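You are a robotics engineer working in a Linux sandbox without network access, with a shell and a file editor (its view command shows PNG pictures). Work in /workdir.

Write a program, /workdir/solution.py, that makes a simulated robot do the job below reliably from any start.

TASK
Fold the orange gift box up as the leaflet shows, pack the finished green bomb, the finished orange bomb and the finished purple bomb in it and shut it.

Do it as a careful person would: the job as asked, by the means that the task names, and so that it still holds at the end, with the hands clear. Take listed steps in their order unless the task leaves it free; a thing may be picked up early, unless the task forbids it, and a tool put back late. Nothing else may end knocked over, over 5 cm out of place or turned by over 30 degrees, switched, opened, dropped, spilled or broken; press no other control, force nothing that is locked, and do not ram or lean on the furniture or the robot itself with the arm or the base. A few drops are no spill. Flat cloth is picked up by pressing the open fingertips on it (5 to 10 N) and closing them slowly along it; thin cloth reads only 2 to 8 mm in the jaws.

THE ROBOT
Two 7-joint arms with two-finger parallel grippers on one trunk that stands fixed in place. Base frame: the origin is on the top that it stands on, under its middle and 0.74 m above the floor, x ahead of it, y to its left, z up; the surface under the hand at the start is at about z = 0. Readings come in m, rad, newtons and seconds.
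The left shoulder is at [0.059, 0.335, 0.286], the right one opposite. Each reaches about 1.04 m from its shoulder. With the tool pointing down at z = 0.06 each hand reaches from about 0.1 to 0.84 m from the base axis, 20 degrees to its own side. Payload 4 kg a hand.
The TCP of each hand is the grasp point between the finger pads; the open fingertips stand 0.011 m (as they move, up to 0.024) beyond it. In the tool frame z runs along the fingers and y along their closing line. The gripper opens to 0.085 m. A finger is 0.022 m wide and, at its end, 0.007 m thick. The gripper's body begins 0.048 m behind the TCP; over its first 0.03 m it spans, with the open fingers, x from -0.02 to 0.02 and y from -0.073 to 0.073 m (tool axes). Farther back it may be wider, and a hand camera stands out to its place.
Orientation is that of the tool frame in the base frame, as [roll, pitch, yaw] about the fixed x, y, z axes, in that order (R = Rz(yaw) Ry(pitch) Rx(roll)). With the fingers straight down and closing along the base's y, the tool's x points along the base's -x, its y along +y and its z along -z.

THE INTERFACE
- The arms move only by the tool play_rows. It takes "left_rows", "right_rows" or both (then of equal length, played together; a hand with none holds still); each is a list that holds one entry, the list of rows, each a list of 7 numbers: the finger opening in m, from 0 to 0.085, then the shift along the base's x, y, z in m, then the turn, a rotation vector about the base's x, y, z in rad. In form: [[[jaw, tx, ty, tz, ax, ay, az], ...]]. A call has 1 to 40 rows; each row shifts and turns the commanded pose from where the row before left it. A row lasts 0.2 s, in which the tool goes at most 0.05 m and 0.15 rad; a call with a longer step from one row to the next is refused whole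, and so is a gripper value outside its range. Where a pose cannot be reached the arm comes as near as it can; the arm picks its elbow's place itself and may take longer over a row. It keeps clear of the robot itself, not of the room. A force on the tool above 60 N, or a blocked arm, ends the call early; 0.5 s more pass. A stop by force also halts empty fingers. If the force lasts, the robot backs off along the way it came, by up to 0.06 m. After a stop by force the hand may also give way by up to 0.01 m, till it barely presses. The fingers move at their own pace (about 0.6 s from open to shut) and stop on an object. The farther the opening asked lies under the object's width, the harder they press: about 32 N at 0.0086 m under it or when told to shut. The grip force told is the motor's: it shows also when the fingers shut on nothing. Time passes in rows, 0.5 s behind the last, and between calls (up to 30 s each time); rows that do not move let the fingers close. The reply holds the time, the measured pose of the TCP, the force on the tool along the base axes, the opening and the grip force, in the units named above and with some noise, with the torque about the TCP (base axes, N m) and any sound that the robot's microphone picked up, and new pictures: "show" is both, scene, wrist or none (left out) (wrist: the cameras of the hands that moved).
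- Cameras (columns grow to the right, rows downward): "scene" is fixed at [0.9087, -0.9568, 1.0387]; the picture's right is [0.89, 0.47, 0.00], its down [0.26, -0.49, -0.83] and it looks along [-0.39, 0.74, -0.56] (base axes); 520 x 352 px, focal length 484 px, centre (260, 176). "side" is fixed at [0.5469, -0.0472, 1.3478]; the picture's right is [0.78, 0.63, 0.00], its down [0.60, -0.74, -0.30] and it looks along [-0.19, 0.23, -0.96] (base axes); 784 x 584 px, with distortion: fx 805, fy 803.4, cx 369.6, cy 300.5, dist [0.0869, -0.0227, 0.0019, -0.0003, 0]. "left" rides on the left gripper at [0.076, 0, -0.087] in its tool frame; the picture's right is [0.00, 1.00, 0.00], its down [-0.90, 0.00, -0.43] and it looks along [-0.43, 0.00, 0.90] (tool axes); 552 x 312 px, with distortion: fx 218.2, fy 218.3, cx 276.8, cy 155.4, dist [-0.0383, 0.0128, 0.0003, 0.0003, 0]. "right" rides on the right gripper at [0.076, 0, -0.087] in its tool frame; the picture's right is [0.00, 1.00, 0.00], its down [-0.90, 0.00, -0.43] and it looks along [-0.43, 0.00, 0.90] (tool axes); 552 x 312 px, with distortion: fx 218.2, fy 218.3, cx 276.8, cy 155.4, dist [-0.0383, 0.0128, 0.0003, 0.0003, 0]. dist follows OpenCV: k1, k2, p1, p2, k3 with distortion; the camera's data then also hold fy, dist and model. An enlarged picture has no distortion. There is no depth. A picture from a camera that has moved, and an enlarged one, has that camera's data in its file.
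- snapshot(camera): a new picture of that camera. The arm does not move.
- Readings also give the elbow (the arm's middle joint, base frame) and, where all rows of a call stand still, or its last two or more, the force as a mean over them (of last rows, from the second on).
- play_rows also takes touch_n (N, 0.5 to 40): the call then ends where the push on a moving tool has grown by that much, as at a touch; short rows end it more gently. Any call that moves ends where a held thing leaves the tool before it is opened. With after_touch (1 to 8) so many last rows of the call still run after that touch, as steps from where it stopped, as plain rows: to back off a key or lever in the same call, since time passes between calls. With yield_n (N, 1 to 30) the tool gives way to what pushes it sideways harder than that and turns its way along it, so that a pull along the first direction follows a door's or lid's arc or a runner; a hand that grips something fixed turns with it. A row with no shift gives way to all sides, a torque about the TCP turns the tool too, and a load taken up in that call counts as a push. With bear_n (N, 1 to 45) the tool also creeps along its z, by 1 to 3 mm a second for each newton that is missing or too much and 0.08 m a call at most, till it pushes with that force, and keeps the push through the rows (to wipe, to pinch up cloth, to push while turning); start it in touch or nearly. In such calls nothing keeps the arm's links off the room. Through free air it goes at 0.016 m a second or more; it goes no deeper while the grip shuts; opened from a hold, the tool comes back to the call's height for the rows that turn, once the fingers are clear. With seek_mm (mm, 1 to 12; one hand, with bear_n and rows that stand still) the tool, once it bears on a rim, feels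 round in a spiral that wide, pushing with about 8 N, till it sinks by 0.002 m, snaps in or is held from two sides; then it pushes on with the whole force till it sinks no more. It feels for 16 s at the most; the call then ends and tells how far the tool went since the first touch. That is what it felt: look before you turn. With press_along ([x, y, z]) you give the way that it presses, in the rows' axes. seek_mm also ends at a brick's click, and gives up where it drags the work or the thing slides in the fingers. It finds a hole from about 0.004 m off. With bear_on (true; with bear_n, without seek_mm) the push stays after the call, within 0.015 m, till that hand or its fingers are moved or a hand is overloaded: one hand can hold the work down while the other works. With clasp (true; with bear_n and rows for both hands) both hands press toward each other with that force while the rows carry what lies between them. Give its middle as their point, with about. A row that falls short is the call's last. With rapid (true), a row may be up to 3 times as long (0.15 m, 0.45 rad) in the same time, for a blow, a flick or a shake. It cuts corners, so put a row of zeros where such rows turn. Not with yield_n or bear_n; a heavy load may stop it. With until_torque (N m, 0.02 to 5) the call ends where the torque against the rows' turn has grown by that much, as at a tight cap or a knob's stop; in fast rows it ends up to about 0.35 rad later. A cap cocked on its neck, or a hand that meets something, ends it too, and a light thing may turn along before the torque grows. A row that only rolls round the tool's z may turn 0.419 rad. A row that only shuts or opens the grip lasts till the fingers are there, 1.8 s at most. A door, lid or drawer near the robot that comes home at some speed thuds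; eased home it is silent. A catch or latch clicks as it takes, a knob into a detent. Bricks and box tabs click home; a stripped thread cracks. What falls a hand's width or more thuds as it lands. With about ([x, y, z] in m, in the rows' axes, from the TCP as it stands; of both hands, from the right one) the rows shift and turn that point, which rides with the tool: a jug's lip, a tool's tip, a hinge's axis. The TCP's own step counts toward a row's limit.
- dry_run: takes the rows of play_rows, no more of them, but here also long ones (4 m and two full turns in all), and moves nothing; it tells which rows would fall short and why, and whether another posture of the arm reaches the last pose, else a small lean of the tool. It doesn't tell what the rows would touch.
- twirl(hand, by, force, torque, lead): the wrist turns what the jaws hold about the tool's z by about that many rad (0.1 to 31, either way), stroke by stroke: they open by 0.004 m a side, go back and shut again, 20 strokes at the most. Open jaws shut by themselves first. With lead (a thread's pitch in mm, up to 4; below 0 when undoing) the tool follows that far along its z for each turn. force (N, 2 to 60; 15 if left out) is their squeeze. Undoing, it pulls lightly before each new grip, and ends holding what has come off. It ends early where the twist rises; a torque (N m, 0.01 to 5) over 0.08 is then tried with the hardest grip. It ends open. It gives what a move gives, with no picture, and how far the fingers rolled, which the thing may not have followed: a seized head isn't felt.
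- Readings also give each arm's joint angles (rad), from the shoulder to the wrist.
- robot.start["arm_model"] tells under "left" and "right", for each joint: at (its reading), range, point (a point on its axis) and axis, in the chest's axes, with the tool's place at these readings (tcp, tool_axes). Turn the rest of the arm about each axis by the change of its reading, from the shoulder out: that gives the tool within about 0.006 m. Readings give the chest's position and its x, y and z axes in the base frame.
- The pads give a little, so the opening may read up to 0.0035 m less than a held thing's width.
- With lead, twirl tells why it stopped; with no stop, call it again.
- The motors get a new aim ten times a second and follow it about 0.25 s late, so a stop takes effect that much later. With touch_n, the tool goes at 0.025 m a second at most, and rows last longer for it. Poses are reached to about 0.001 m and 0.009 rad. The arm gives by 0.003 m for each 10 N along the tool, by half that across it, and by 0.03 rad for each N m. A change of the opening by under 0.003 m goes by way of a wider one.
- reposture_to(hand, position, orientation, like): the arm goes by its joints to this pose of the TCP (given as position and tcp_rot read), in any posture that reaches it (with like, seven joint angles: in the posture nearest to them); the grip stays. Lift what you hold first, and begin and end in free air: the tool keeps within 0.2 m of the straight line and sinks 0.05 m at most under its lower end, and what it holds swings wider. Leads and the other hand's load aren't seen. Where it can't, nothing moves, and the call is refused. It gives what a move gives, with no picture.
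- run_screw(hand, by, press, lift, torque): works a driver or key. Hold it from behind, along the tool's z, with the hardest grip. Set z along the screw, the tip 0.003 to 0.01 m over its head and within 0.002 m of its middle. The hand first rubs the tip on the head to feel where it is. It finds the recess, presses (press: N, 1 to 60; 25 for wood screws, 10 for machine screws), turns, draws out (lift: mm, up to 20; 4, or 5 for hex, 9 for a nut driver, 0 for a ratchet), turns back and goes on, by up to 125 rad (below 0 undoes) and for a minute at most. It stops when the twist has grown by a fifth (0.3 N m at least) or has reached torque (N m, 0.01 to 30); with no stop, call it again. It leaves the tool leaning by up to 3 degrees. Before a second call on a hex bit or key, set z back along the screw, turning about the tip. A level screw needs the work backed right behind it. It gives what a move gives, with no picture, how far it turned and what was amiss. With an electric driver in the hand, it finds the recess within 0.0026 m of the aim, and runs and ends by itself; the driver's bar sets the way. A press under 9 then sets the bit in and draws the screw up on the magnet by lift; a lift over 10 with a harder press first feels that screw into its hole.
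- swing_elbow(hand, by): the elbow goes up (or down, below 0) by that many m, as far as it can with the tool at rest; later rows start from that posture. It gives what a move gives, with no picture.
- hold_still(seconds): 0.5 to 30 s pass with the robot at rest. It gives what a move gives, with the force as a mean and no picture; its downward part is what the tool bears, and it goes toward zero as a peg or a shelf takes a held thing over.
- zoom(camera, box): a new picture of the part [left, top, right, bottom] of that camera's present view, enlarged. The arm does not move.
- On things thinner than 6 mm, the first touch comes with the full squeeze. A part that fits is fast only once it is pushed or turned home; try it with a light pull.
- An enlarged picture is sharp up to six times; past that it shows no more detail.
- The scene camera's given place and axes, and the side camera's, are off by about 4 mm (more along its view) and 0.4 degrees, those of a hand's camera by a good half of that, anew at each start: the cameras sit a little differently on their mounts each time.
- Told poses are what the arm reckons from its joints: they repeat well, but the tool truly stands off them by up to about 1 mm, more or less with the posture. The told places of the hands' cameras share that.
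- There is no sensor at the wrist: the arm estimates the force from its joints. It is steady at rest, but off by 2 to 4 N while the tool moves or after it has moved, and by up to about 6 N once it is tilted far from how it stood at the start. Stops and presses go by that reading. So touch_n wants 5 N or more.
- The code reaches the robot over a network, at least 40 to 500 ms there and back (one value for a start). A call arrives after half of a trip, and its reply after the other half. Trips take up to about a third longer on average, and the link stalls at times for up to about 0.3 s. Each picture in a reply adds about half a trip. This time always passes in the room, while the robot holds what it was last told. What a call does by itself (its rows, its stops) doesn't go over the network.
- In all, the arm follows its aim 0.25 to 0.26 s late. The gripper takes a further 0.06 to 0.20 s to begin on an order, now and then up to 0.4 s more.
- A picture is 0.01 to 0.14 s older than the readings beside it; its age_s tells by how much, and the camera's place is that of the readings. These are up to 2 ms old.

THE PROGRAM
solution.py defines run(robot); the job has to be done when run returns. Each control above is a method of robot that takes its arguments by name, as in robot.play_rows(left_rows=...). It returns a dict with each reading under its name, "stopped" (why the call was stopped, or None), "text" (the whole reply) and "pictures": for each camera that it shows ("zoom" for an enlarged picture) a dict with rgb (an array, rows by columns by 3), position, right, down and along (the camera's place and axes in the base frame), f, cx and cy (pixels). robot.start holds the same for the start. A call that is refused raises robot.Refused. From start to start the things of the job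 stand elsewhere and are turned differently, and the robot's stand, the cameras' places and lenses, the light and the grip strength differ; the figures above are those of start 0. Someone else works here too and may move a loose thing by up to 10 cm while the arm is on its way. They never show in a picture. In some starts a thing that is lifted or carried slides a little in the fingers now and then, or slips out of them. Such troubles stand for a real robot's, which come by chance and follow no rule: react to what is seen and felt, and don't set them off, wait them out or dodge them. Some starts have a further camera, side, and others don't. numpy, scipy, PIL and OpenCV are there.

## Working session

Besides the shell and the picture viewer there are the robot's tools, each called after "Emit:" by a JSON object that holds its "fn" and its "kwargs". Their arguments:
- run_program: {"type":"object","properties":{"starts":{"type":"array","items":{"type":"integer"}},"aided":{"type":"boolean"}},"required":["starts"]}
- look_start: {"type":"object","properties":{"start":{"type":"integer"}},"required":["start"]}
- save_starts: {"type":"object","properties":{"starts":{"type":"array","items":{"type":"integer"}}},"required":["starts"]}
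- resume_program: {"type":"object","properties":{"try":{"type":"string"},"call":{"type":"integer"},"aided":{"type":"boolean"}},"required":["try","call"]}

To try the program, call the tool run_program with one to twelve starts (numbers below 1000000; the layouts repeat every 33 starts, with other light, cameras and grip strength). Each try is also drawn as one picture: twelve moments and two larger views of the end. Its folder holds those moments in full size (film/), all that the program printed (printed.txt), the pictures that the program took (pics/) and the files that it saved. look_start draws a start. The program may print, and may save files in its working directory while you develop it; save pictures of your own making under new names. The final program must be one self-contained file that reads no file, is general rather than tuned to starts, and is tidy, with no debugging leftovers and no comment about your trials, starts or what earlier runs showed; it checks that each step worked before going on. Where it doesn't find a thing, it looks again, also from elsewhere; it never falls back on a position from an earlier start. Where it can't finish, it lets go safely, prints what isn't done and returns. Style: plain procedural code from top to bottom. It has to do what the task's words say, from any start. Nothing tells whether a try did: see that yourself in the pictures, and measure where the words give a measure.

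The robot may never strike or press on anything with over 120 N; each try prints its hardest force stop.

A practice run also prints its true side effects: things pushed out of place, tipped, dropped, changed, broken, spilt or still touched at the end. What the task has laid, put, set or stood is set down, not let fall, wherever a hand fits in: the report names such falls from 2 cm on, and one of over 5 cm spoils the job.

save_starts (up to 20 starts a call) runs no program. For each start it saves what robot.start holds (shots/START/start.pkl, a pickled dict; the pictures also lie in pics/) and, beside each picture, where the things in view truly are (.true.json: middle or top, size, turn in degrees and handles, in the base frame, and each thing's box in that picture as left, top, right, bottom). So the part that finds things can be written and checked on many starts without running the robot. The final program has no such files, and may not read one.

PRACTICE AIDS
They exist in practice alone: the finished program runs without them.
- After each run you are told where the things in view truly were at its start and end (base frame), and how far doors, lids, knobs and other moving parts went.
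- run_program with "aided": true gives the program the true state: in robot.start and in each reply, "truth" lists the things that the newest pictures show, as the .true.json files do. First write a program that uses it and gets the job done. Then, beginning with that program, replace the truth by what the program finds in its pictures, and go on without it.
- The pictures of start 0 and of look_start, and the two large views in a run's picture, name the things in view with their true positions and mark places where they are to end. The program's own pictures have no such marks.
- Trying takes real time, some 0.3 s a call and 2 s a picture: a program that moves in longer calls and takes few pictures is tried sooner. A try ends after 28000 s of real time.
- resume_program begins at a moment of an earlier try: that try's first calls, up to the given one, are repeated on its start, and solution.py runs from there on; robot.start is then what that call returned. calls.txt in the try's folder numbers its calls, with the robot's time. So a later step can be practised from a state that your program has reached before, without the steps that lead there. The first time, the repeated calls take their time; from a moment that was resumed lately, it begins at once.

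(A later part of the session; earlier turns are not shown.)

```bash
cd /workdir && ls && wc -l src/*.py && cat mk.sh lg.py
```

```text
__pycache__
aided.py
col.py
e7.py
e8.py
e9.py
feas.py
l1.py
l2.py
last.sh
lay.py
lg.py
lg.sh
loc.py
log.txt
maps.py
mk.sh
mock.py
mont.py
o1.txt
o2.txt
old
pics
plan0.py
plan1.py
rec.py
recs.py
res.py
runs
shots
show_true.py
sim.py
solution.py
src
start0
t1.py
t2.py
t3.py
t4.py
t5.py
t6.py
t7.py
t8.py
t9.py
tab.py
tables.json
true_poses.json
v
vis.py
vt.py
vt1.py
vt2.py
vt3.py
vt4.py
vt5.py
vt6.py
watch.py
world.py
x1.py
x2.py
x3.py
  250 src/a_core.py
   74 src/b_model.py
   21 src/c_see.py
  274 src/c_track.py
  149 src/c_view.py
  218 src/d_fold.py
  246 src/d_place.py
   42 src/dev.py
  118 src/e_pack.py
   67 src/f_shut.py
  204 src/g_main.py
 1663 total
#!/bin/bash
# development build: sources + dev helpers + experiment
cat src/[a-y]_*.py src/dev.py "$@" > solution.py; python3 -m py_compile solution.py
"""lg.py RUN START [from-pattern] [keys]: condensed log; only angles that changed by >=2 since last shown"""
import sys,re
run,st=sys.argv[1:3]; frm=sys.argv[3] if len(sys.argv)>3 else ''; skip=sys.argv[4] if len(sys.argv)>4 else '^hold|^room \\d+, 0 at|^touched|^at |^closed|^ear|^edge'
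on=not frm; last={}; lb=''
for l in open(f'runs/{run}_start{st}/log.txt'):
    l=re.sub(r'\s+',' ',l).replace('. ',' ').replace('.]',']').replace('[ ','[').strip()
    if frm and re.search(frm,l): on=True
    if not on or re.search(skip,l): continue
    a={k:int(v) for k,v in re.findall(r' ([A-Z]{1,3})=(-?\d+)',l)}; l=re.sub(r' [A-Z]{1,3}=-?\d+','',l)
    m=re.search(r' \[[-\d t]+\]$',l)
    if m:
        ch={k:a.get(k,0) for k in {*a,*last} if abs(a.get(k,0)-last.get(k,0))>=(2 if k in('BW','FW','L','TF') else 4)}; last.update(ch)
        if m.group(0)==lb: l=l[:m.start()]
        lb=m.group(0); l+=''.join(f' {k}={v}' for k,v in sorted(ch.items()))
    print(l[:230])
t=open(f'runs/{run}_start{st}/printed.txt').read()
if 'Traceback' in t: print(t[t.index('Traceback'):][-700:])
```

```bash
cd /workdir && cat src/a_core.py src/b_model.py
```

```text
import re
from types import SimpleNamespace

import cv2
import numpy as np
from scipy import ndimage, optimize
from scipy.spatial.transform import Rotation

HANDS = ('left', 'right')
SHOULDER = {'left': np.array([60., 330., 286.]), 'right': np.array([60., -330., 286.])}
UPPER_ARM, FOREARM, WRIST_BACK = 421., 314., 309.5
BOMB_RADIUS, BOARD_HEIGHT = 25.5, 12.

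# The robot, its latest readings, the hands' commanded poses and what is known of the scene.
S = SimpleNamespace(robot=None, last=None, aim={}, holder=None, clicked=False, rehearsal=None,
                    box=None, angles={}, hoped={}, mounts={}, bombs={}, table=None, board=None, leaflet=None, things=[], robot_parts=[])


class Failed(Exception):
    """A step could not be done."""


# ---------------------------------------------------------------- geometry (mm and degrees)

def sin(a):
    return np.sin(np.radians(a))


def cos(a):
    return np.cos(np.radians(a))


def angle_of(x, y):
    return np.degrees(np.arctan2(y, x))


def wrap(a):
    return (a + 180) % 360 - 180


def turn(x=0., y=0., z=0.):
    return cv2.Rodrigues(np.radians([x, y, z]))[0]


def pointing_down(yaw):
    return np.array([[cos(yaw), sin(yaw), 0], [sin(yaw), -cos(yaw), 0], [0, 0, -1.]])


def to_world(points, box=None):
    x, y, yaw = S.box if box is None else box
    return np.asarray(points, float) @ turn(z=yaw).T + [x, y, 0]


def to_box(points, box=None):
    x, y, yaw = S.box if box is None else box
    return (np.asarray(points, float) - [x, y, 0]) @ turn(z=yaw)


def angle(crease):
    return S.angles.get(crease, 0)


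def tip_length(gap):
    """How far the fingertips stand beyond the TCP."""
    return 24 - np.sqrt(57 ** 2 - 5 ** 2) + np.sqrt(57 ** 2 - (gap / 2 - 5) ** 2)


def world_pose(point, axes, gap=0., x=0., y=0.):
    """The pose (TCP, axes, opening) that puts the point (x, y) of the fingertips' plane at `point`."""
    return np.asarray(point, float) - axes @ [x, y, tip_length(gap)], axes, gap


def at(side, X, Y, Z, yaw=-90, lean=0, fwd=0, gap=0, x=0, y=0):
    """A pose in the box's frame, mirrored for side -1; the hand leans outward by `lean` and to the front by `fwd`."""
    axes = turn(z=S.box[2]) @ turn(y=side * lean) @ turn(x=fwd) @ pointing_down(yaw if side > 0 else 180 - yaw)
    return world_pose(to_world([side * X, Y, Z]), axes, gap, x, side * y)


def ready(side):
    """Where a hand waits beside the box and has it in view."""
    return at(side, 200, -50, 230, yaw=-20, lean=20, gap=85)


def backed(pose, distance):
    """The pose drawn back along the fingers."""
    return pose[0] - distance * pose[1][:, 2], pose[1], pose[2]


def shifted(pose, dx=0., dy=0., dz=0., gap=None):
    return pose[0] + [dx, dy, dz], pose[1], pose[2] if gap is None else gap


# ---------------------------------------------------------------- motion

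def call(control, **arguments):
    try:
        S.last = control(**arguments)
    except S.robot.Refused as why:
        raise Failed(str(why)) from None
    dbg_note(S.last)


def measured(hand):
    axes = Rotation.from_euler('xyz', S.last[hand + '_tcp_rot']).as_matrix()
    return 1000 * np.array(S.last[hand + '_position']), axes, 1000 * S.last[hand + '_finger_gap']


def tip(hand):
    """Where the fingertips' middle is, in the box's frame."""
    place, axes, gap = measured(hand)
    return to_box(place + axes[:, 2] * tip_length(gap))


def force(hand):
    return np.array(S.last[hand + '_contact_force']) @ turn(z=S.box[2])


def sync(hand):
    place, axes, gap = measured(hand)
    S.aim[hand] = place, axes, S.aim[hand][2] if hand in S.aim else min(max(gap, 0), 85)


def split(hand, pose):
    """A pose's tilt (a rotation vector) and yaw, the yaw unwound as the wrist has to hold it."""
    place, axes, _ = pose
    yaw = angle_of(axes[0, 0] - axes[1, 1], axes[1, 0] + axes[0, 1])
    reach = place - WRIST_BACK * axes[:, 2] - SHOULDER[hand]
    outward = angle_of(reach[0], reach[1])
    tilt = Rotation.from_matrix(axes @ pointing_down(yaw).T).as_rotvec(degrees=True)
    return tilt, outward + wrap(yaw - outward)


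def rows_for(keys, step):
    """Rows that take the hands through keys: dicts of hand -> pose, with 'rows' for a least number of rows."""
    hands = [hand for hand in HANDS if any(hand in key for key in keys)]
    rows, owners = {hand: [] for hand in hands}, []
    now = {hand: S.aim[hand] for hand in hands}
    for index, key in enumerate(keys):
        count, ends = key.get('rows', 1), {}
        for hand in hands:
            a, b = now[hand], key.get(hand, now[hand])
            (tilt_a, yaw_a), (tilt_b, yaw_b) = split(hand, a), split(hand, b)
            ends[hand] = a, b, tilt_a, tilt_b, yaw_a, yaw_b
            swing = np.linalg.norm(tilt_b - tilt_a) + abs(yaw_b - yaw_a)
            count = max(count, int(np.ceil(max(np.linalg.norm(b[0] - a[0]) / key.get('step', step), swing / 8) - 1e-6)))
        for hand in hands:
            a, b, tilt_a, tilt_b, yaw_a, yaw_b = ends[hand]
            before = a[1]
            for t in np.arange(1, count + 1) / count:
                axes = turn(*(tilt_a + t * (tilt_b - tilt_a))) @ pointing_down(yaw_a + t * (yaw_b - yaw_a))
                gap = np.clip(a[2] + t * (b[2] - a[2]), 0, 85)
                spin = Rotation.from_matrix(axes @ before.T).as_rotvec()
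                rows[hand].append([float(v) for v in (gap / 1000, *(b[0] - a[0]) / count / 1000, *spin)])
                before = axes
            now[hand] = b
        owners += [index] * count
    return rows, now, owners


def play(keys, step=40, carrying=False, roughly=False, **options):
    """Move through the keys. Returns whether a touch (or the loss of what is carried) ended the move; fails on other stops."""
    if S.rehearsal is not None:
        S.rehearsal += keys
        return False
    rows, ends, owners = rows_for(keys, step)
    for first in range(0, len(owners), 40):
        call(S.robot.play_rows, **{hand + '_rows': [rows[hand][first:first + 40]] for hand in rows}, **options)
        S.clicked |= 'click' in S.last['text']
        why = S.last['stopped'] or ('a pose is out of reach' if 'short by' in S.last['text'] else None)
        if not why:
            continue
        dbg_stop(why)
        for hand in rows:
            sync(hand)
        if roughly and not S.last['stopped']:
            return False
        if 'held thing' in why and not carrying:
            row = re.search(r'row (\d+)', why)
            done = owners[min(first + (int(row.group(1)) - 1 if row else 0), len(owners) - 1)]
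            goals = {hand: pose for key in keys[:done + 1] for hand, pose in key.items() if hand in HANDS}
            return play([{**keys[done], **goals}] + keys[done + 1:], step, False, roughly, **options)
        if 'held thing' in why or 'changed by' in why:
            return True
        raise Failed(why)
    S.aim.update(ends)
    return False


def move(hand, poses, **options):
    """Move one hand through poses; a pair (pose, n) takes n rows at least."""
    return play([{hand: p[0], 'rows': p[1]} if len(p) == 2 else {hand: p} for p in poses], **options)


def wait(seconds):
    if S.rehearsal is None:
        call(S.robot.hold_still, seconds=seconds)


def touch(hand, pose, newtons=6):
    """Creep toward the pose until something is felt; tells whether it was."""
    return move(hand, [pose], step=2, touch_n=newtons)


def hold_down(hand, pose, way, newtons=35):
    """Come by way of some poses, press the card onto the table and keep pressing while the other hand works."""
    move(hand, way + [backed(pose, 16)])
    if S.rehearsal is not None:
        S.rehearsal += [{'pressed': pose[0] + pose[1] @ [0, y * pose[2] / 2, 24]} for y in (1, -1)]
        return
    if not touch(hand, backed(pose, -12)):
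        raise Failed('the card was not felt under the hand')
    still = [[S.aim[hand][2] / 1000] + [0.] * 6] * 6
    call(S.robot.play_rows, **{hand + '_rows': [still]}, bear_n=newtons, bear_on=True, press_along=[0, 0, -1])
    sync(hand)
    S.holder = hand, way
    dbg('hold', hand)


def let_go():
    """Take the pressing hand off the card and back the way it came."""
    if S.holder:
        (hand, way), S.holder = S.holder, None
        move(hand, [(shifted(S.aim[hand], dz=20), 3)])
        sync(hand)
        move(hand, way[::-1] + [ready(1 if hand == arm(1) else -1)])


def begin(robot):
    S.robot, S.last, S.aim = robot, robot.start, {}
    for hand in HANDS:
        sync(hand)


def arm(side):
    """The hand on that side of the box."""
    return HANDS[0 if side * sin(S.box[2]) > 0 else 1]


def go_home():
    """Bring each hand in front of its shoulder, with the elbow up and the wrist in the middle of its range."""
    for hand in sorted(HANDS, key=lambda hand: abs(measured(hand)[0][1] - SHOULDER[hand][1])):
        for x, y, z in ((0.38, 1, 0.32), (0.38, 1.4, 0.38), (0.45, 0.8, 0.42)):
            try:
                call(S.robot.reposture_to, hand=hand, position=[x, y * SHOULDER[hand][1] / 1000, z], orientation=[np.pi, 0., 0.],
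                     like=[0., 0.1, 0., 1.65, 0., 1.4, 0.])
                break
            except Failed as why:
                dbg_log('home refused', hand, why)
                continue
        sync(hand)


# ---------------------------------------------------------------- the box's shape

HALF_CARD = 1.25


def make_panels():
    """The blank's panels: name -> (parent, a point on the crease, the crease's axis, outline), as the blank lies flat.

    The floor's own angle is its tilt off the table, which it has while the creased back wall lies flat."""
    def both(points):
        return points + [(-x, y) for x, y in points[::-1]]

    panels = {
        'floor': (None, (0, 51), (-1, 0), both([(107, -51), (107, 51)])),
        'front': ('floor', (0, -51), (-1, 0), both([(104, -119.4), (104, -51)])),
        'back': ('floor', (0, 51), (1, 0), both([(104, 51), (104, 119.2)])),
        'lid': ('back', (0, 119.2), (1, 0), both([(98.5, 119.2), (98.5, 218.1)])),
        'tuck': ('lid', (0, 218.1), (1, 0), both([(93, 218.1), (93, 260), (87.2, 275.8), (72, 282.4)]))}
    ear = [(104, 54), (151.3, 54), (151.3, 101), (129, 116.6), (104, 116.6)]
    wing = [(96.3, 124), (104, 124.5), (126.5, 132.5), (145, 148.5), (157.3, 169), (157.3, 193), (99, 214), (96.3, 214)]
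    for side in (1, -1):
        for name, parent, crease, outline in (
                (('ear', side, 1), 'back', 104, ear),
                (('ear', side, -1), 'front', 104, [(x, -y) for x, y in ear]),
                (('wing', side), 'lid', 96.3, wing),
                (('outer', side), 'floor', 107, [(107, -52), (175.5, -52), (175.5, 52), (107, 52)]),
                (('top', side), ('outer', side), 175.5, [(175.5, -49), (181.4, -49), (181.4, 49), (175.5, 49)]),
                (('inner', side), ('top', side), 181.4, [(181.4, -48.4), (248.8, -45.4), (248.8, 45.4), (181.4, 48.4)])):
            panels[name] = parent, (side * crease, 0), (0, -side), [(side * x, y) for x, y in outline]
    return panels


PANELS = make_panels()


def frames(angles):
    """Each panel's axes and shift from the flat blank to the box's frame, with the creases at these angles."""
    placed = {None: (np.eye(3), np.array([0, 0, HALF_CARD]))}
    for name, (parent, point, axis, _) in PANELS.items():
        axes, shift = placed[parent]
        if angles.get(name):
            bend, point = turn(*np.multiply(axis, angles[name])), np.array([*point, 0.])
            axes, shift = axes @ bend, shift + axes @ (point - bend @ point)
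        placed[name] = axes, shift
    return np.array([placed[name][0] for name in PANELS]), np.array([placed[name][1] for name in PANELS])


def folded(angles):
    """Each panel's outline in the box's frame."""
    return {name: np.array(PANELS[name][3]) @ axes[:, :2].T + shift for name, axes, shift in zip(PANELS, *frames(angles))}


def hangs_on(panel, crease):
    return panel is not None and (panel == crease or hangs_on(PANELS[panel][0], crease))


def along_outline(outline, spacing):
    """Points along a closed outline, and the direction of the edge at each."""
    points, directions = [], []
    for a, b in zip(outline, np.roll(outline, -1, 0)):
        length = np.linalg.norm(b - a)
        count = max(round(length / spacing), 1)
        points.append(a + (np.arange(count)[:, None] + 0.5) / count * (b - a))
        directions.append(np.tile((b - a) / length, (count, 1)))
    return np.concatenate(points), np.concatenate(directions)


def placed_at(points, boxes):
    """Points of the box's frame in the base frame, for many poses of the box at once."""
    c, s = cos(boxes[:, 2:]), sin(boxes[:, 2:])
    X, Y = points[:, 0], points[:, 1]
    return boxes[:, :1] + c * X - s * Y, boxes[:, 1:2] + s * X + c * Y
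```

```bash
cd /workdir && cat src/d_fold.py src/g_main.py
```

```text
# ---------------------------------------------------------------- folding
# In these steps `side` is the side of the box that the working hand comes from; the other hand holds the box.

def lift_edge(hand, edge, length, squeeze):
    """Crease a flat flap by pressing a fingertip against its end and raising it, first a little and then far.

    edge(r, z) is the pose with the finger's side r from the crease and z over the table."""
    move(hand, [edge(length + 8, 100), edge(length + 8, 30), edge(length + 8, 10)])
    level = np.clip(tip(hand)[2], -2.5, 2) if touch(hand, edge(length + 8, -6)) else -3
    dbg('touched', hand)
    r, path = length - squeeze, []
    for top, rest in ((14, 4), (46, 16)):
        arc = [edge(r * cos(a), level + r * sin(a)) for a in range(2, top + 1, 2)]
        path += [(edge(length + 6, level - 1.5), 2), (edge(r, level - 1.5), 5), (edge(r, level + 1), 2)] + arc + [(arc[-1], 8)]
        path += arc[-2:rest // 2 - 2:-1] + [(edge(length + 8, level + r * sin(rest)), 6), edge(length + 8, level + 3)]
    move(hand, path)
    dbg('lifted', hand)


def front_edge(side, r, z):
    return at(side, 40, -51 - r, z, fwd=1.5, x=-11)


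def hold_back_wall(side):
    hand, pose = arm(-side), at(-side, -30, 100, 0, yaw=0, lean=30)
    hold_down(hand, pose, [shifted(pose, dz=100)])


def crease_front_wall(side, squeeze):
    lift_edge(arm(side), lambda r, z: front_edge(side, r, z), 68, squeeze)
    move(arm(side), [front_edge(side, 76, 100), ready(side)])


def crease_back_wall(side):
    """Curl the floor up by the front wall while the back wall is held down."""
    def curl(floor):
        wall, overlap = 18 + 1.25 * floor, np.interp(floor, [0, 20], [16, 22])
        return front_edge(side, 102 * cos(floor) - 102 + 66 * cos(wall), max(102 * sin(floor) + 68 * sin(wall) - overlap, 4))

    path = [curl(a) for a in range(0, 58, 3)]
    move(arm(side), [front_edge(side, 80, 100), front_edge(side, 80, 20), front_edge(side, 76, 4)] + path + [(path[-1], 5)]
         + path[:6:-2] + [front_edge(side, 75, 100), ready(side)])


def hold_side_flap(side):
    hand, pose = arm(-side), at(-side, 175, 0, 0, yaw=0, lean=25, gap=72)
    hold_down(hand, pose, [shifted(pose, dz=130)], 42)


def behind_wall(side, X, Y, Z, back=0):
    return at(side, X, Y, Z, 180, 10, -back, y=-7)


def stand_back_wall(side):
    """Swing the back wall and the lid up by the root of the lid's wing."""
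    def push(a):
        if a <= 80:
            return behind_wall(side, 110, 51 + 164 * cos(a), 160 * sin(a) - 24)
        return behind_wall(side, 110, 52 + 136 * cos(a), 2 + 136 * sin(a))

    move(arm(side), [behind_wall(side, 130, 222, 170), behind_wall(side, 110, 226, 130), behind_wall(side, 110, 226, 16)]
         + [push(a) for a in range(14, 123, 4)] + [push(a) for a in range(114, 49, -8)] + [behind_wall(side, 112, 222, 110)])
    dbg('stood', arm(side))


def fold_back_wall(side, top):
    """Fold the back wall far over, so that it springs back to upright."""
    def push(a):
        return behind_wall(side, 50, 52 + 52 * cos(a), 2 + 52 * sin(a), np.interp(a, [110, 150], [20, 10]))

    hand = arm(side)
    under = [behind_wall(side, 60, 215, 30), behind_wall(side, 50, 150, 35, 5), behind_wall(side, 50, 100, 45, 15)]
    move(hand, [behind_wall(side, 112, 222, 110), behind_wall(side, 112, 222, 30), under[0]]
         + [(pose, 5) for pose in under[1:] + [push(90)]] + [push(a) for a in [*range(95, 131, 5), *np.linspace(132, top, 10)]])
    wait(22)
    dbg('held', hand)
    move(hand, [push(a) for a in np.arange(top - 3, 89, -6)] + under[:0:-1]
         + [behind_wall(side, 60, 170, 130), behind_wall(side, 220, 170, 170), ready(side)])


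def fold_front_wall(side, top):
    def push(a):
        along, height = (52 * cos(a), 2 + 52 * sin(a)) if a > 90 else (65 * cos(a), max(68 * sin(a) - 16, 4))
        return at(side, 30, -52 - along, height, fwd=np.interp(a, [90, 150], [0, 12]), x=-11)

    hand = arm(side)
    move(hand, [at(side, 60, -132, 130, x=-11), at(side, 30, -132, 40, x=-11), at(side, 30, -132, 4, x=-11)]
         + [push(a) for a in [*range(12, 139, 6), *np.linspace(140, top, 7)]])
    wait(22)
    dbg('held', hand)
    move(hand, [push(a) for a in np.arange(top, 60, -12)] + [at(side, 40, -100, 130), ready(side)])


def hold_floor(side, X=20, gap=66, lean=0):
    """Reach into the box from the front with the other hand and press its floor down, X off the middle."""
    pose = at(-side, X, 3, 0, lean=lean, fwd=16, gap=gap)
    hold_down(arm(-side), pose, [at(-side, X + 20, -80, 170, fwd=16, gap=gap), backed(pose, 100)], 42)


def fold_ear(side, end, top):
    """Sweep the ear of the back (end 1) or front (end -1) wall into the box and press it over.

    The fingertip pushes near the ear's foot, so that the wall is not tipped, and the hand lies low to pass the lid's wing."""
    def pose(X, Y, a=0):
        fwd = np.interp(a, [20, 110], [-5, 22] if end > 0 else [5, 0])
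        yaw = np.interp(a, [100, 150], [-90, -110]) if end > 0 else -90
        return at(side, X, end * Y, np.interp(a, [60, 110], [13, 15]), yaw, np.interp(a, [60, 110], [55, 50]), fwd)

    def push(a):
        along, off = np.interp(a, [0, 30, 80, 150], [36, 36, 32, 36]), 11 * abs(cos(a)) + 4.5 * abs(sin(a)) + 1.25
        return pose(104 + along * cos(a) + off * sin(a), 51 - along * sin(a) + off * cos(a), a)

    hand = arm(side)
    move(hand, [pose(178, 20), pose(175, 104), pose(137, 104), (pose(137, 75), 2)] + [push(a) for a in np.linspace(0, top, 15)])
    wait(6)
    dbg('ear', hand)
    move(hand, [push(a) for a in np.linspace(top - 15, 80, 5)] + [pose(178, 20, 60)])


def fold_ears(side, tops):
    """Fold the ears of one side; tops maps an ear's end to the angle that it is pressed over to."""
    hand, beside = arm(side), at(side, 190, -10, 110, lean=50, fwd=10)
    move(hand, [beside])
    for end, top in tops.items():
        fold_ear(side, end, top)
    move(hand, [beside, ready(side)])


def square_front_wall(side):
    """Push the front wall in until its ears stand on the floor."""
    def pose(X, Y, Z):
        return at(side, X, Y, Z, lean=50, fwd=12)

    move(arm(side), [pose(170, -70, 110), pose(135, -95, 50), pose(92, -85, 50), (pose(92, -61, 50), 6), (pose(92, -61, 50), 5),
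                     (pose(92, -85, 50), 5), pose(170, -85, 110), ready(side)])


def square_back_wall(side, to):
    """Set the back wall to this angle by pinching the lid's wing."""
    def pose(Z, gap):
        return at(side, 132 + 0.27 * (Z - 124), 51 + Z * cos(to), Z, yaw=0, lean=15, fwd=to - 90, gap=gap)

    move(arm(side), [at(side, 190, 10, 220, yaw=0, lean=15, gap=85), pose(200, 85), pose(124, 85), (pose(124, 0), 12), (pose(124, 0), 6),
                     (pose(124, 30), 8), pose(200, 40), at(side, 190, 10, 220, yaw=0, lean=15), ready(side)])


def crease_side(side, squeeze):
    def edge(r, z):
        return at(side, 107 + r, -22, z, 180, lean=-1.5, x=11)

    lift_edge(arm(side), edge, 141.5, squeeze)
    move(arm(side), [edge(155, 130), ready(side)])


def roll_side(side, sprung):
    """Stand a creased side flap up (or catch one that has sprung out again) and roll its inner wall over the ears until the tab clicks home."""
    def rolling(roll, out=0, up=0):
        """The inner finger bears on the inner wall; from 90 degrees on the outer one backs the outer wall."""
        d = np.interp(roll, [0, 90, 150, 180], [42, 44, 44, 35])
        X = 107 - 5.9 * sin(roll / 2) - d * sin(roll) + 1.25 * cos(roll)
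        Z = 69.75 + 5.9 * cos(roll / 2) + d * cos(roll) + 1.25 * sin(roll)
        lean = np.interp(roll, [0, 30, 80, 145, 175], [0, 0, 28, 8, 0])
        corner = np.interp(roll + lean, [0, 45, 70, 90, 110], [13, 11, 7, 4, 0])
        gap = np.interp(roll, [0, 40, 80], [0, 70, 76]) if roll <= 80 else (108.5 + np.interp(roll, [80, 120], [10, 0]) - X) / cos(lean)
        return at(side, X + out, -10, Z + up, lean=lean, gap=gap, y=gap / 2 + corner)

    hand, S.clicked = arm(side), False
    if sprung:
        move(hand, [rolling(90, 70, 90), rolling(90, 70, 3), (rolling(90, 0, 5), 10)])
    else:
        move(hand, [at(side, 270, -10, 130), at(side, 270, -10, 10)]
             + [at(side, 107 + 137 * cos(a), -10, max(137 * sin(a) - 22, 6), y=13) for a in range(8, 89, 4)])
        dbg('edge', hand)
        move(hand, [rolling(a) for a in range(10, 81, 10)])
    for rolls in (range(90, 121, 10), range(130, 151, 5), range(155, 166, 5), range(170, 181, 5)):
        move(hand, [rolling(a) for a in rolls])
    dbg('rolled', hand)
    for Z in (35, 22, 12):
        move(hand, [at(side, 103, -10, Z, gap=14), (at(side, 104, -10, Z), 6), (at(side, 104, -10, Z, gap=20), 3), at(side, 104, -10, 86, gap=20),
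                    (at(side, 102, -10, 82), 3), (at(side, 102, -10, 66), 8)])
        dbg('pressed', hand)
        move(hand, [(at(side, 102, -10, 86), 2), (at(side, 102, -10, 86, gap=40), 3)])
        if S.clicked:
            break
        move(hand, [at(side, 100, -10, 40, gap=40)])
    move(hand, [at(side, 104, -10, 110, gap=40), at(side, 150, -50, 160, gap=40), ready(side)])


def fold_wing(side, top):
    """Sweep a wing of the lid forward and press it over, so that it stays turned inward."""
    def pose(X, Y):
        return at(side, X, Y, 112, lean=52, fwd=10)

    def push(a):
        along, off = 47, 11 * abs(cos(a)) + 4.5 * abs(sin(a)) + 1.25
        return pose(96.3 + along * cos(a) + off * sin(a), 51 - along * sin(a) + off * cos(a))

    hand = arm(side)
    move(hand, [pose(200, 0), pose(195, 95), pose(150, 95)] + [push(a) for a in np.linspace(-20, top, 16)])
    wait(5)
    move(hand, [push(a) for a in np.arange(top - 13, 70, -13)] + [pose(200, -10), ready(side)])


def crease_tuck(side, back=58, forward=35):
    """Pinch the tuck and bend it forward while the lid goes back."""
    def grip(share, gap=0., s=14):
        lid, a = -back * share, forward * share
        axes = turn(z=S.box[2]) @ turn(x=a) @ turn(y=side * 15) @ pointing_down(0 if side > 0 else 180)
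        return world_pose(to_world([side * 42, 51 - 98.9 * sin(lid) - s * sin(a), 69.45 + 98.9 * cos(lid) + s * cos(a)]), axes, gap)

    hand, aside = arm(side), at(side, 200, -10, 270, yaw=0, lean=15)
    move(hand, [aside, grip(0, 50, 85), grip(0, 50), (grip(0), 5)])
    move(hand, [grip(share) for share in np.linspace(0.05, 1, 20)])
    wait(12)
    dbg('bent', hand)
    move(hand, [grip(share) for share in np.linspace(0.95, 0.5, 8)] + [(grip(0.5, 50), 4), grip(0.5, 50, 85), aside, ready(side)])


# ---------------------------------------------------------------- the job

def held(hold, steps, hoped):
    """Hold the box down, see where exactly it lies, do the steps, let go and see whether the creases have come to the hoped angles."""
    before = S.box
    hold[0](*hold[1:])
    S.hoped = {'floor': 0} if angle('floor') > 4 else {}
    look([other(S.holder[0])])
    if apart(before, S.box) > 11:
        raise Failed('the box is no longer where it was')
    S.hoped = hoped
    for step, *arguments in steps:
        step(*arguments)
    let_go()
    look()


def withdraw():
    """Open the fingers a little, take both hands straight up and away."""
    S.holder = None
    for hand in HANDS:
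        for _ in range(2):
            sync(hand)
            opened = shifted(S.aim[hand], gap=min(measured(hand)[2] + 12, 85))
            try:
                move(hand, [(opened, 3), shifted(opened, dz=max(290 - opened[0][2], 0))], step=15, roughly=True)
                break
            except Failed as why:
                dbg_log('withdraw', hand, why)
                continue
    go_home()


def until(done, what, attempt, tries=4):
    """Repeat an attempt, which is told its number, until its result is seen."""
    for number in range(tries):
        if done():
            return
        try:
            attempt(number)
        except Failed as why:
            print(f'Trouble in {what}: {why}')
            dbg('FAILED %s: %s' % (what, why))
            withdraw()
            look_from_above()
        dbg('== ' + what)
    if not done():
        raise Failed(what)


def ears(sides, ends, to):
    return {('ear', side, end): to for side in sides for end in ends}


def raise_walls():
    """Stand the back and the front wall up. Returns the side of the box that the farther arm works on."""
    rooms = {side: room_for([(hold_back_wall, -side), (crease_front_wall, -side, 6), (crease_back_wall, -side), (hold_side_flap, side),
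                             (stand_back_wall, side), (fold_back_wall, side, 159), (fold_front_wall, side, 158)],
                            [{}, {'back': 25}, {'back': 60}, {'back': 155, 'lid': -10}]) for side in (1, -1)}
    side = max(rooms, key=lambda side: best_place(rooms[side])[2])

    def front_crease(number):
        make_room(rooms[side])
        held((hold_back_wall, -side), [(crease_front_wall, -side, 6 + 1.5 * number)], {'front': 19})

    def back_crease(number):
        make_room(rooms[side], False)
        held((hold_back_wall, -side), [(crease_back_wall, -side)], {'front': 22, 'back': 23, 'floor': 23})

    def back_wall(number):
        make_room(rooms[side], False)
        steps = [(stand_back_wall, side)] * int(angle('back') < 50) + [(fold_back_wall, side, 158 + 2 * number)]
        held((hold_side_flap, side), steps, {'back': 92, 'lid': 0, **ears((1, -1), [1], -22)})

    def front_wall(number):
        S.angles['floor'] = 0
        make_room(rooms[side], False)
        held((hold_side_flap, side), [(fold_front_wall, side, 157 + 2 * number)], {'front': 89, **ears((1, -1), [-1], -13)})

    until(lambda: angle('front') > 9, 'creasing the front wall', front_crease, 5)
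    until(lambda: angle('back') > 11, 'creasing the back wall', back_crease)
    until(lambda: angle('back') > 86.5, 'standing the back wall up', back_wall)
    until(lambda: angle('front') > 82, 'standing the front wall up', front_wall)
    return side


def turn_ears_in(side):
    def open_ends():
        return [end for end in (1, -1) if angle(('ear', side, end)) < 78]

    def attempt(number):
        hold, step = (hold_floor, side), (fold_ears, side, {end: 165 + 3 * number for end in open_ends()})
        make_room(room_for([hold, step], [S.angles]))
        held(hold, [step], {'front': 84, 'back': 83, **ears([side], (1, -1), 93)})

    until(lambda: not open_ends(), 'turning the ears in', attempt)


def make_side_wall(side):
    hold, outer, top, inner = (hold_floor, side, 36, 16, 4), ('outer', side), ('top', side), ('inner', side)
    room = room_for([hold, (crease_side, side, 7), (square_front_wall, side), (square_back_wall, side, 88), (roll_side, side, False)],
                    [S.angles, {**S.angles, outer: 50}])

    def crease(number):
        make_room(room)
        held(hold, [(crease_side, side, 7 + 1.5 * number)], {outer: 12, top: 3, inner: 3})

    def walls_square():
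        return angle('front') > 85.5 and abs(angle('back') - 88.7) < 2.6

    def square(number):
        make_room(room, False)
        aim = 88.5 + number * (2 if angle('back') < 88.7 else -4)
        held(hold, [(square_front_wall, side)] * int(angle('front') < 87) + [(square_back_wall, side, aim)], {'front': 89, 'back': 89})

    def rolled():
        return S.clicked and angle(outer) > 80 and angle(top) + angle(inner) > 150

    def roll(number):
        if angle(outer) < 35 and (angle(('outer', -side)) < 80 or not walls_square()):
            for count in range(3):
                square(count)
                if walls_square():
                    break
        make_room(room, False)
        held(hold, [(roll_side, side, angle(outer) > 35)], {outer: 90, top: 84, inner: 95})

    until(lambda: folded(S.angles)[inner][:, 2].max() > 22, 'creasing a side flap', crease, 5)
    until(rolled, 'rolling a side wall', roll, 3)
    S.angles.update({outer: 90, top: 84, inner: 95})


def turn_wing_in(side):
    def attempt(number):
        hold, step = (hold_floor, side, 22, 50), (fold_wing, side, 171 + 2 * number)
        make_room(room_for([hold, step], [S.angles]))
        held(hold, [step], {('wing', side): 100})

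    until(lambda: angle(('wing', side)) > 80, 'turning a wing in', attempt)


def bend_tuck(side):
    def attempt(number):
        hold, step = (hold_floor, side, 22, 50), (crease_tuck, side)
        make_room(room_for([hold, step], [S.angles, {**S.angles, 'lid': -58}]))
        held(hold, [step], {'back': 87, 'lid': -24, 'tuck': 45})

    until(lambda: angle('tuck') > 28, 'creasing the tuck', attempt, 2)


def pack_and_shut():
    rooms = {side: room_for([(reach_in, 1), (reach_in, -1), (bend_lid, side, -28, 45), (shut_lid, side, 25, 68)], [S.angles])
             for side in (1, -1)}
    side = max(rooms, key=lambda side: best_place(rooms[side])[2])
    for colour, place in (('green', 1), ('orange', -1), ('purple', 0)):
        def attempt(number):
            if number:
                find_again(colour)
            if not in_box(S.bombs[colour]):
                make_room(rooms[side])
            pack(colour, place)

        until(lambda: colour not in S.bombs, f'packing the {colour} bomb', attempt, 6)

    def lid():
        return angle('lid') + angle('back') - 90

    def bend(number):
        make_room(rooms[side])
        S.hoped = {'back': 90, 'lid': 28, 'tuck': 68}
        bend_lid(side, lid(), angle('tuck'))
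        look()

    def shut(number):
        until(lambda: lid() > 8 and angle('tuck') > 55, 'bending the lid forward', bend, 3)
        make_room(rooms[side], False)
        S.hoped = {'lid': 90, 'tuck': 88}
        shut_lid(side, lid(), angle('tuck'))
        look()

    until(lambda: lid() > 83, 'shutting the lid', shut)


def run(robot):
    begin(robot)
    try:
        go_home()
        survey()
        side = raise_walls()
        turn_ears_in(side)
        turn_ears_in(-side)
        make_side_wall(-side)
        make_side_wall(side)
        turn_wing_in(side)
        turn_wing_in(-side)
        bend_tuck(-side)
        pack_and_shut()
        print('The box is folded, packed and shut.')
    except Failed as why:
        print('Not done:', why, 'and all that follows it.')
        withdraw()
    dbg_end()
```

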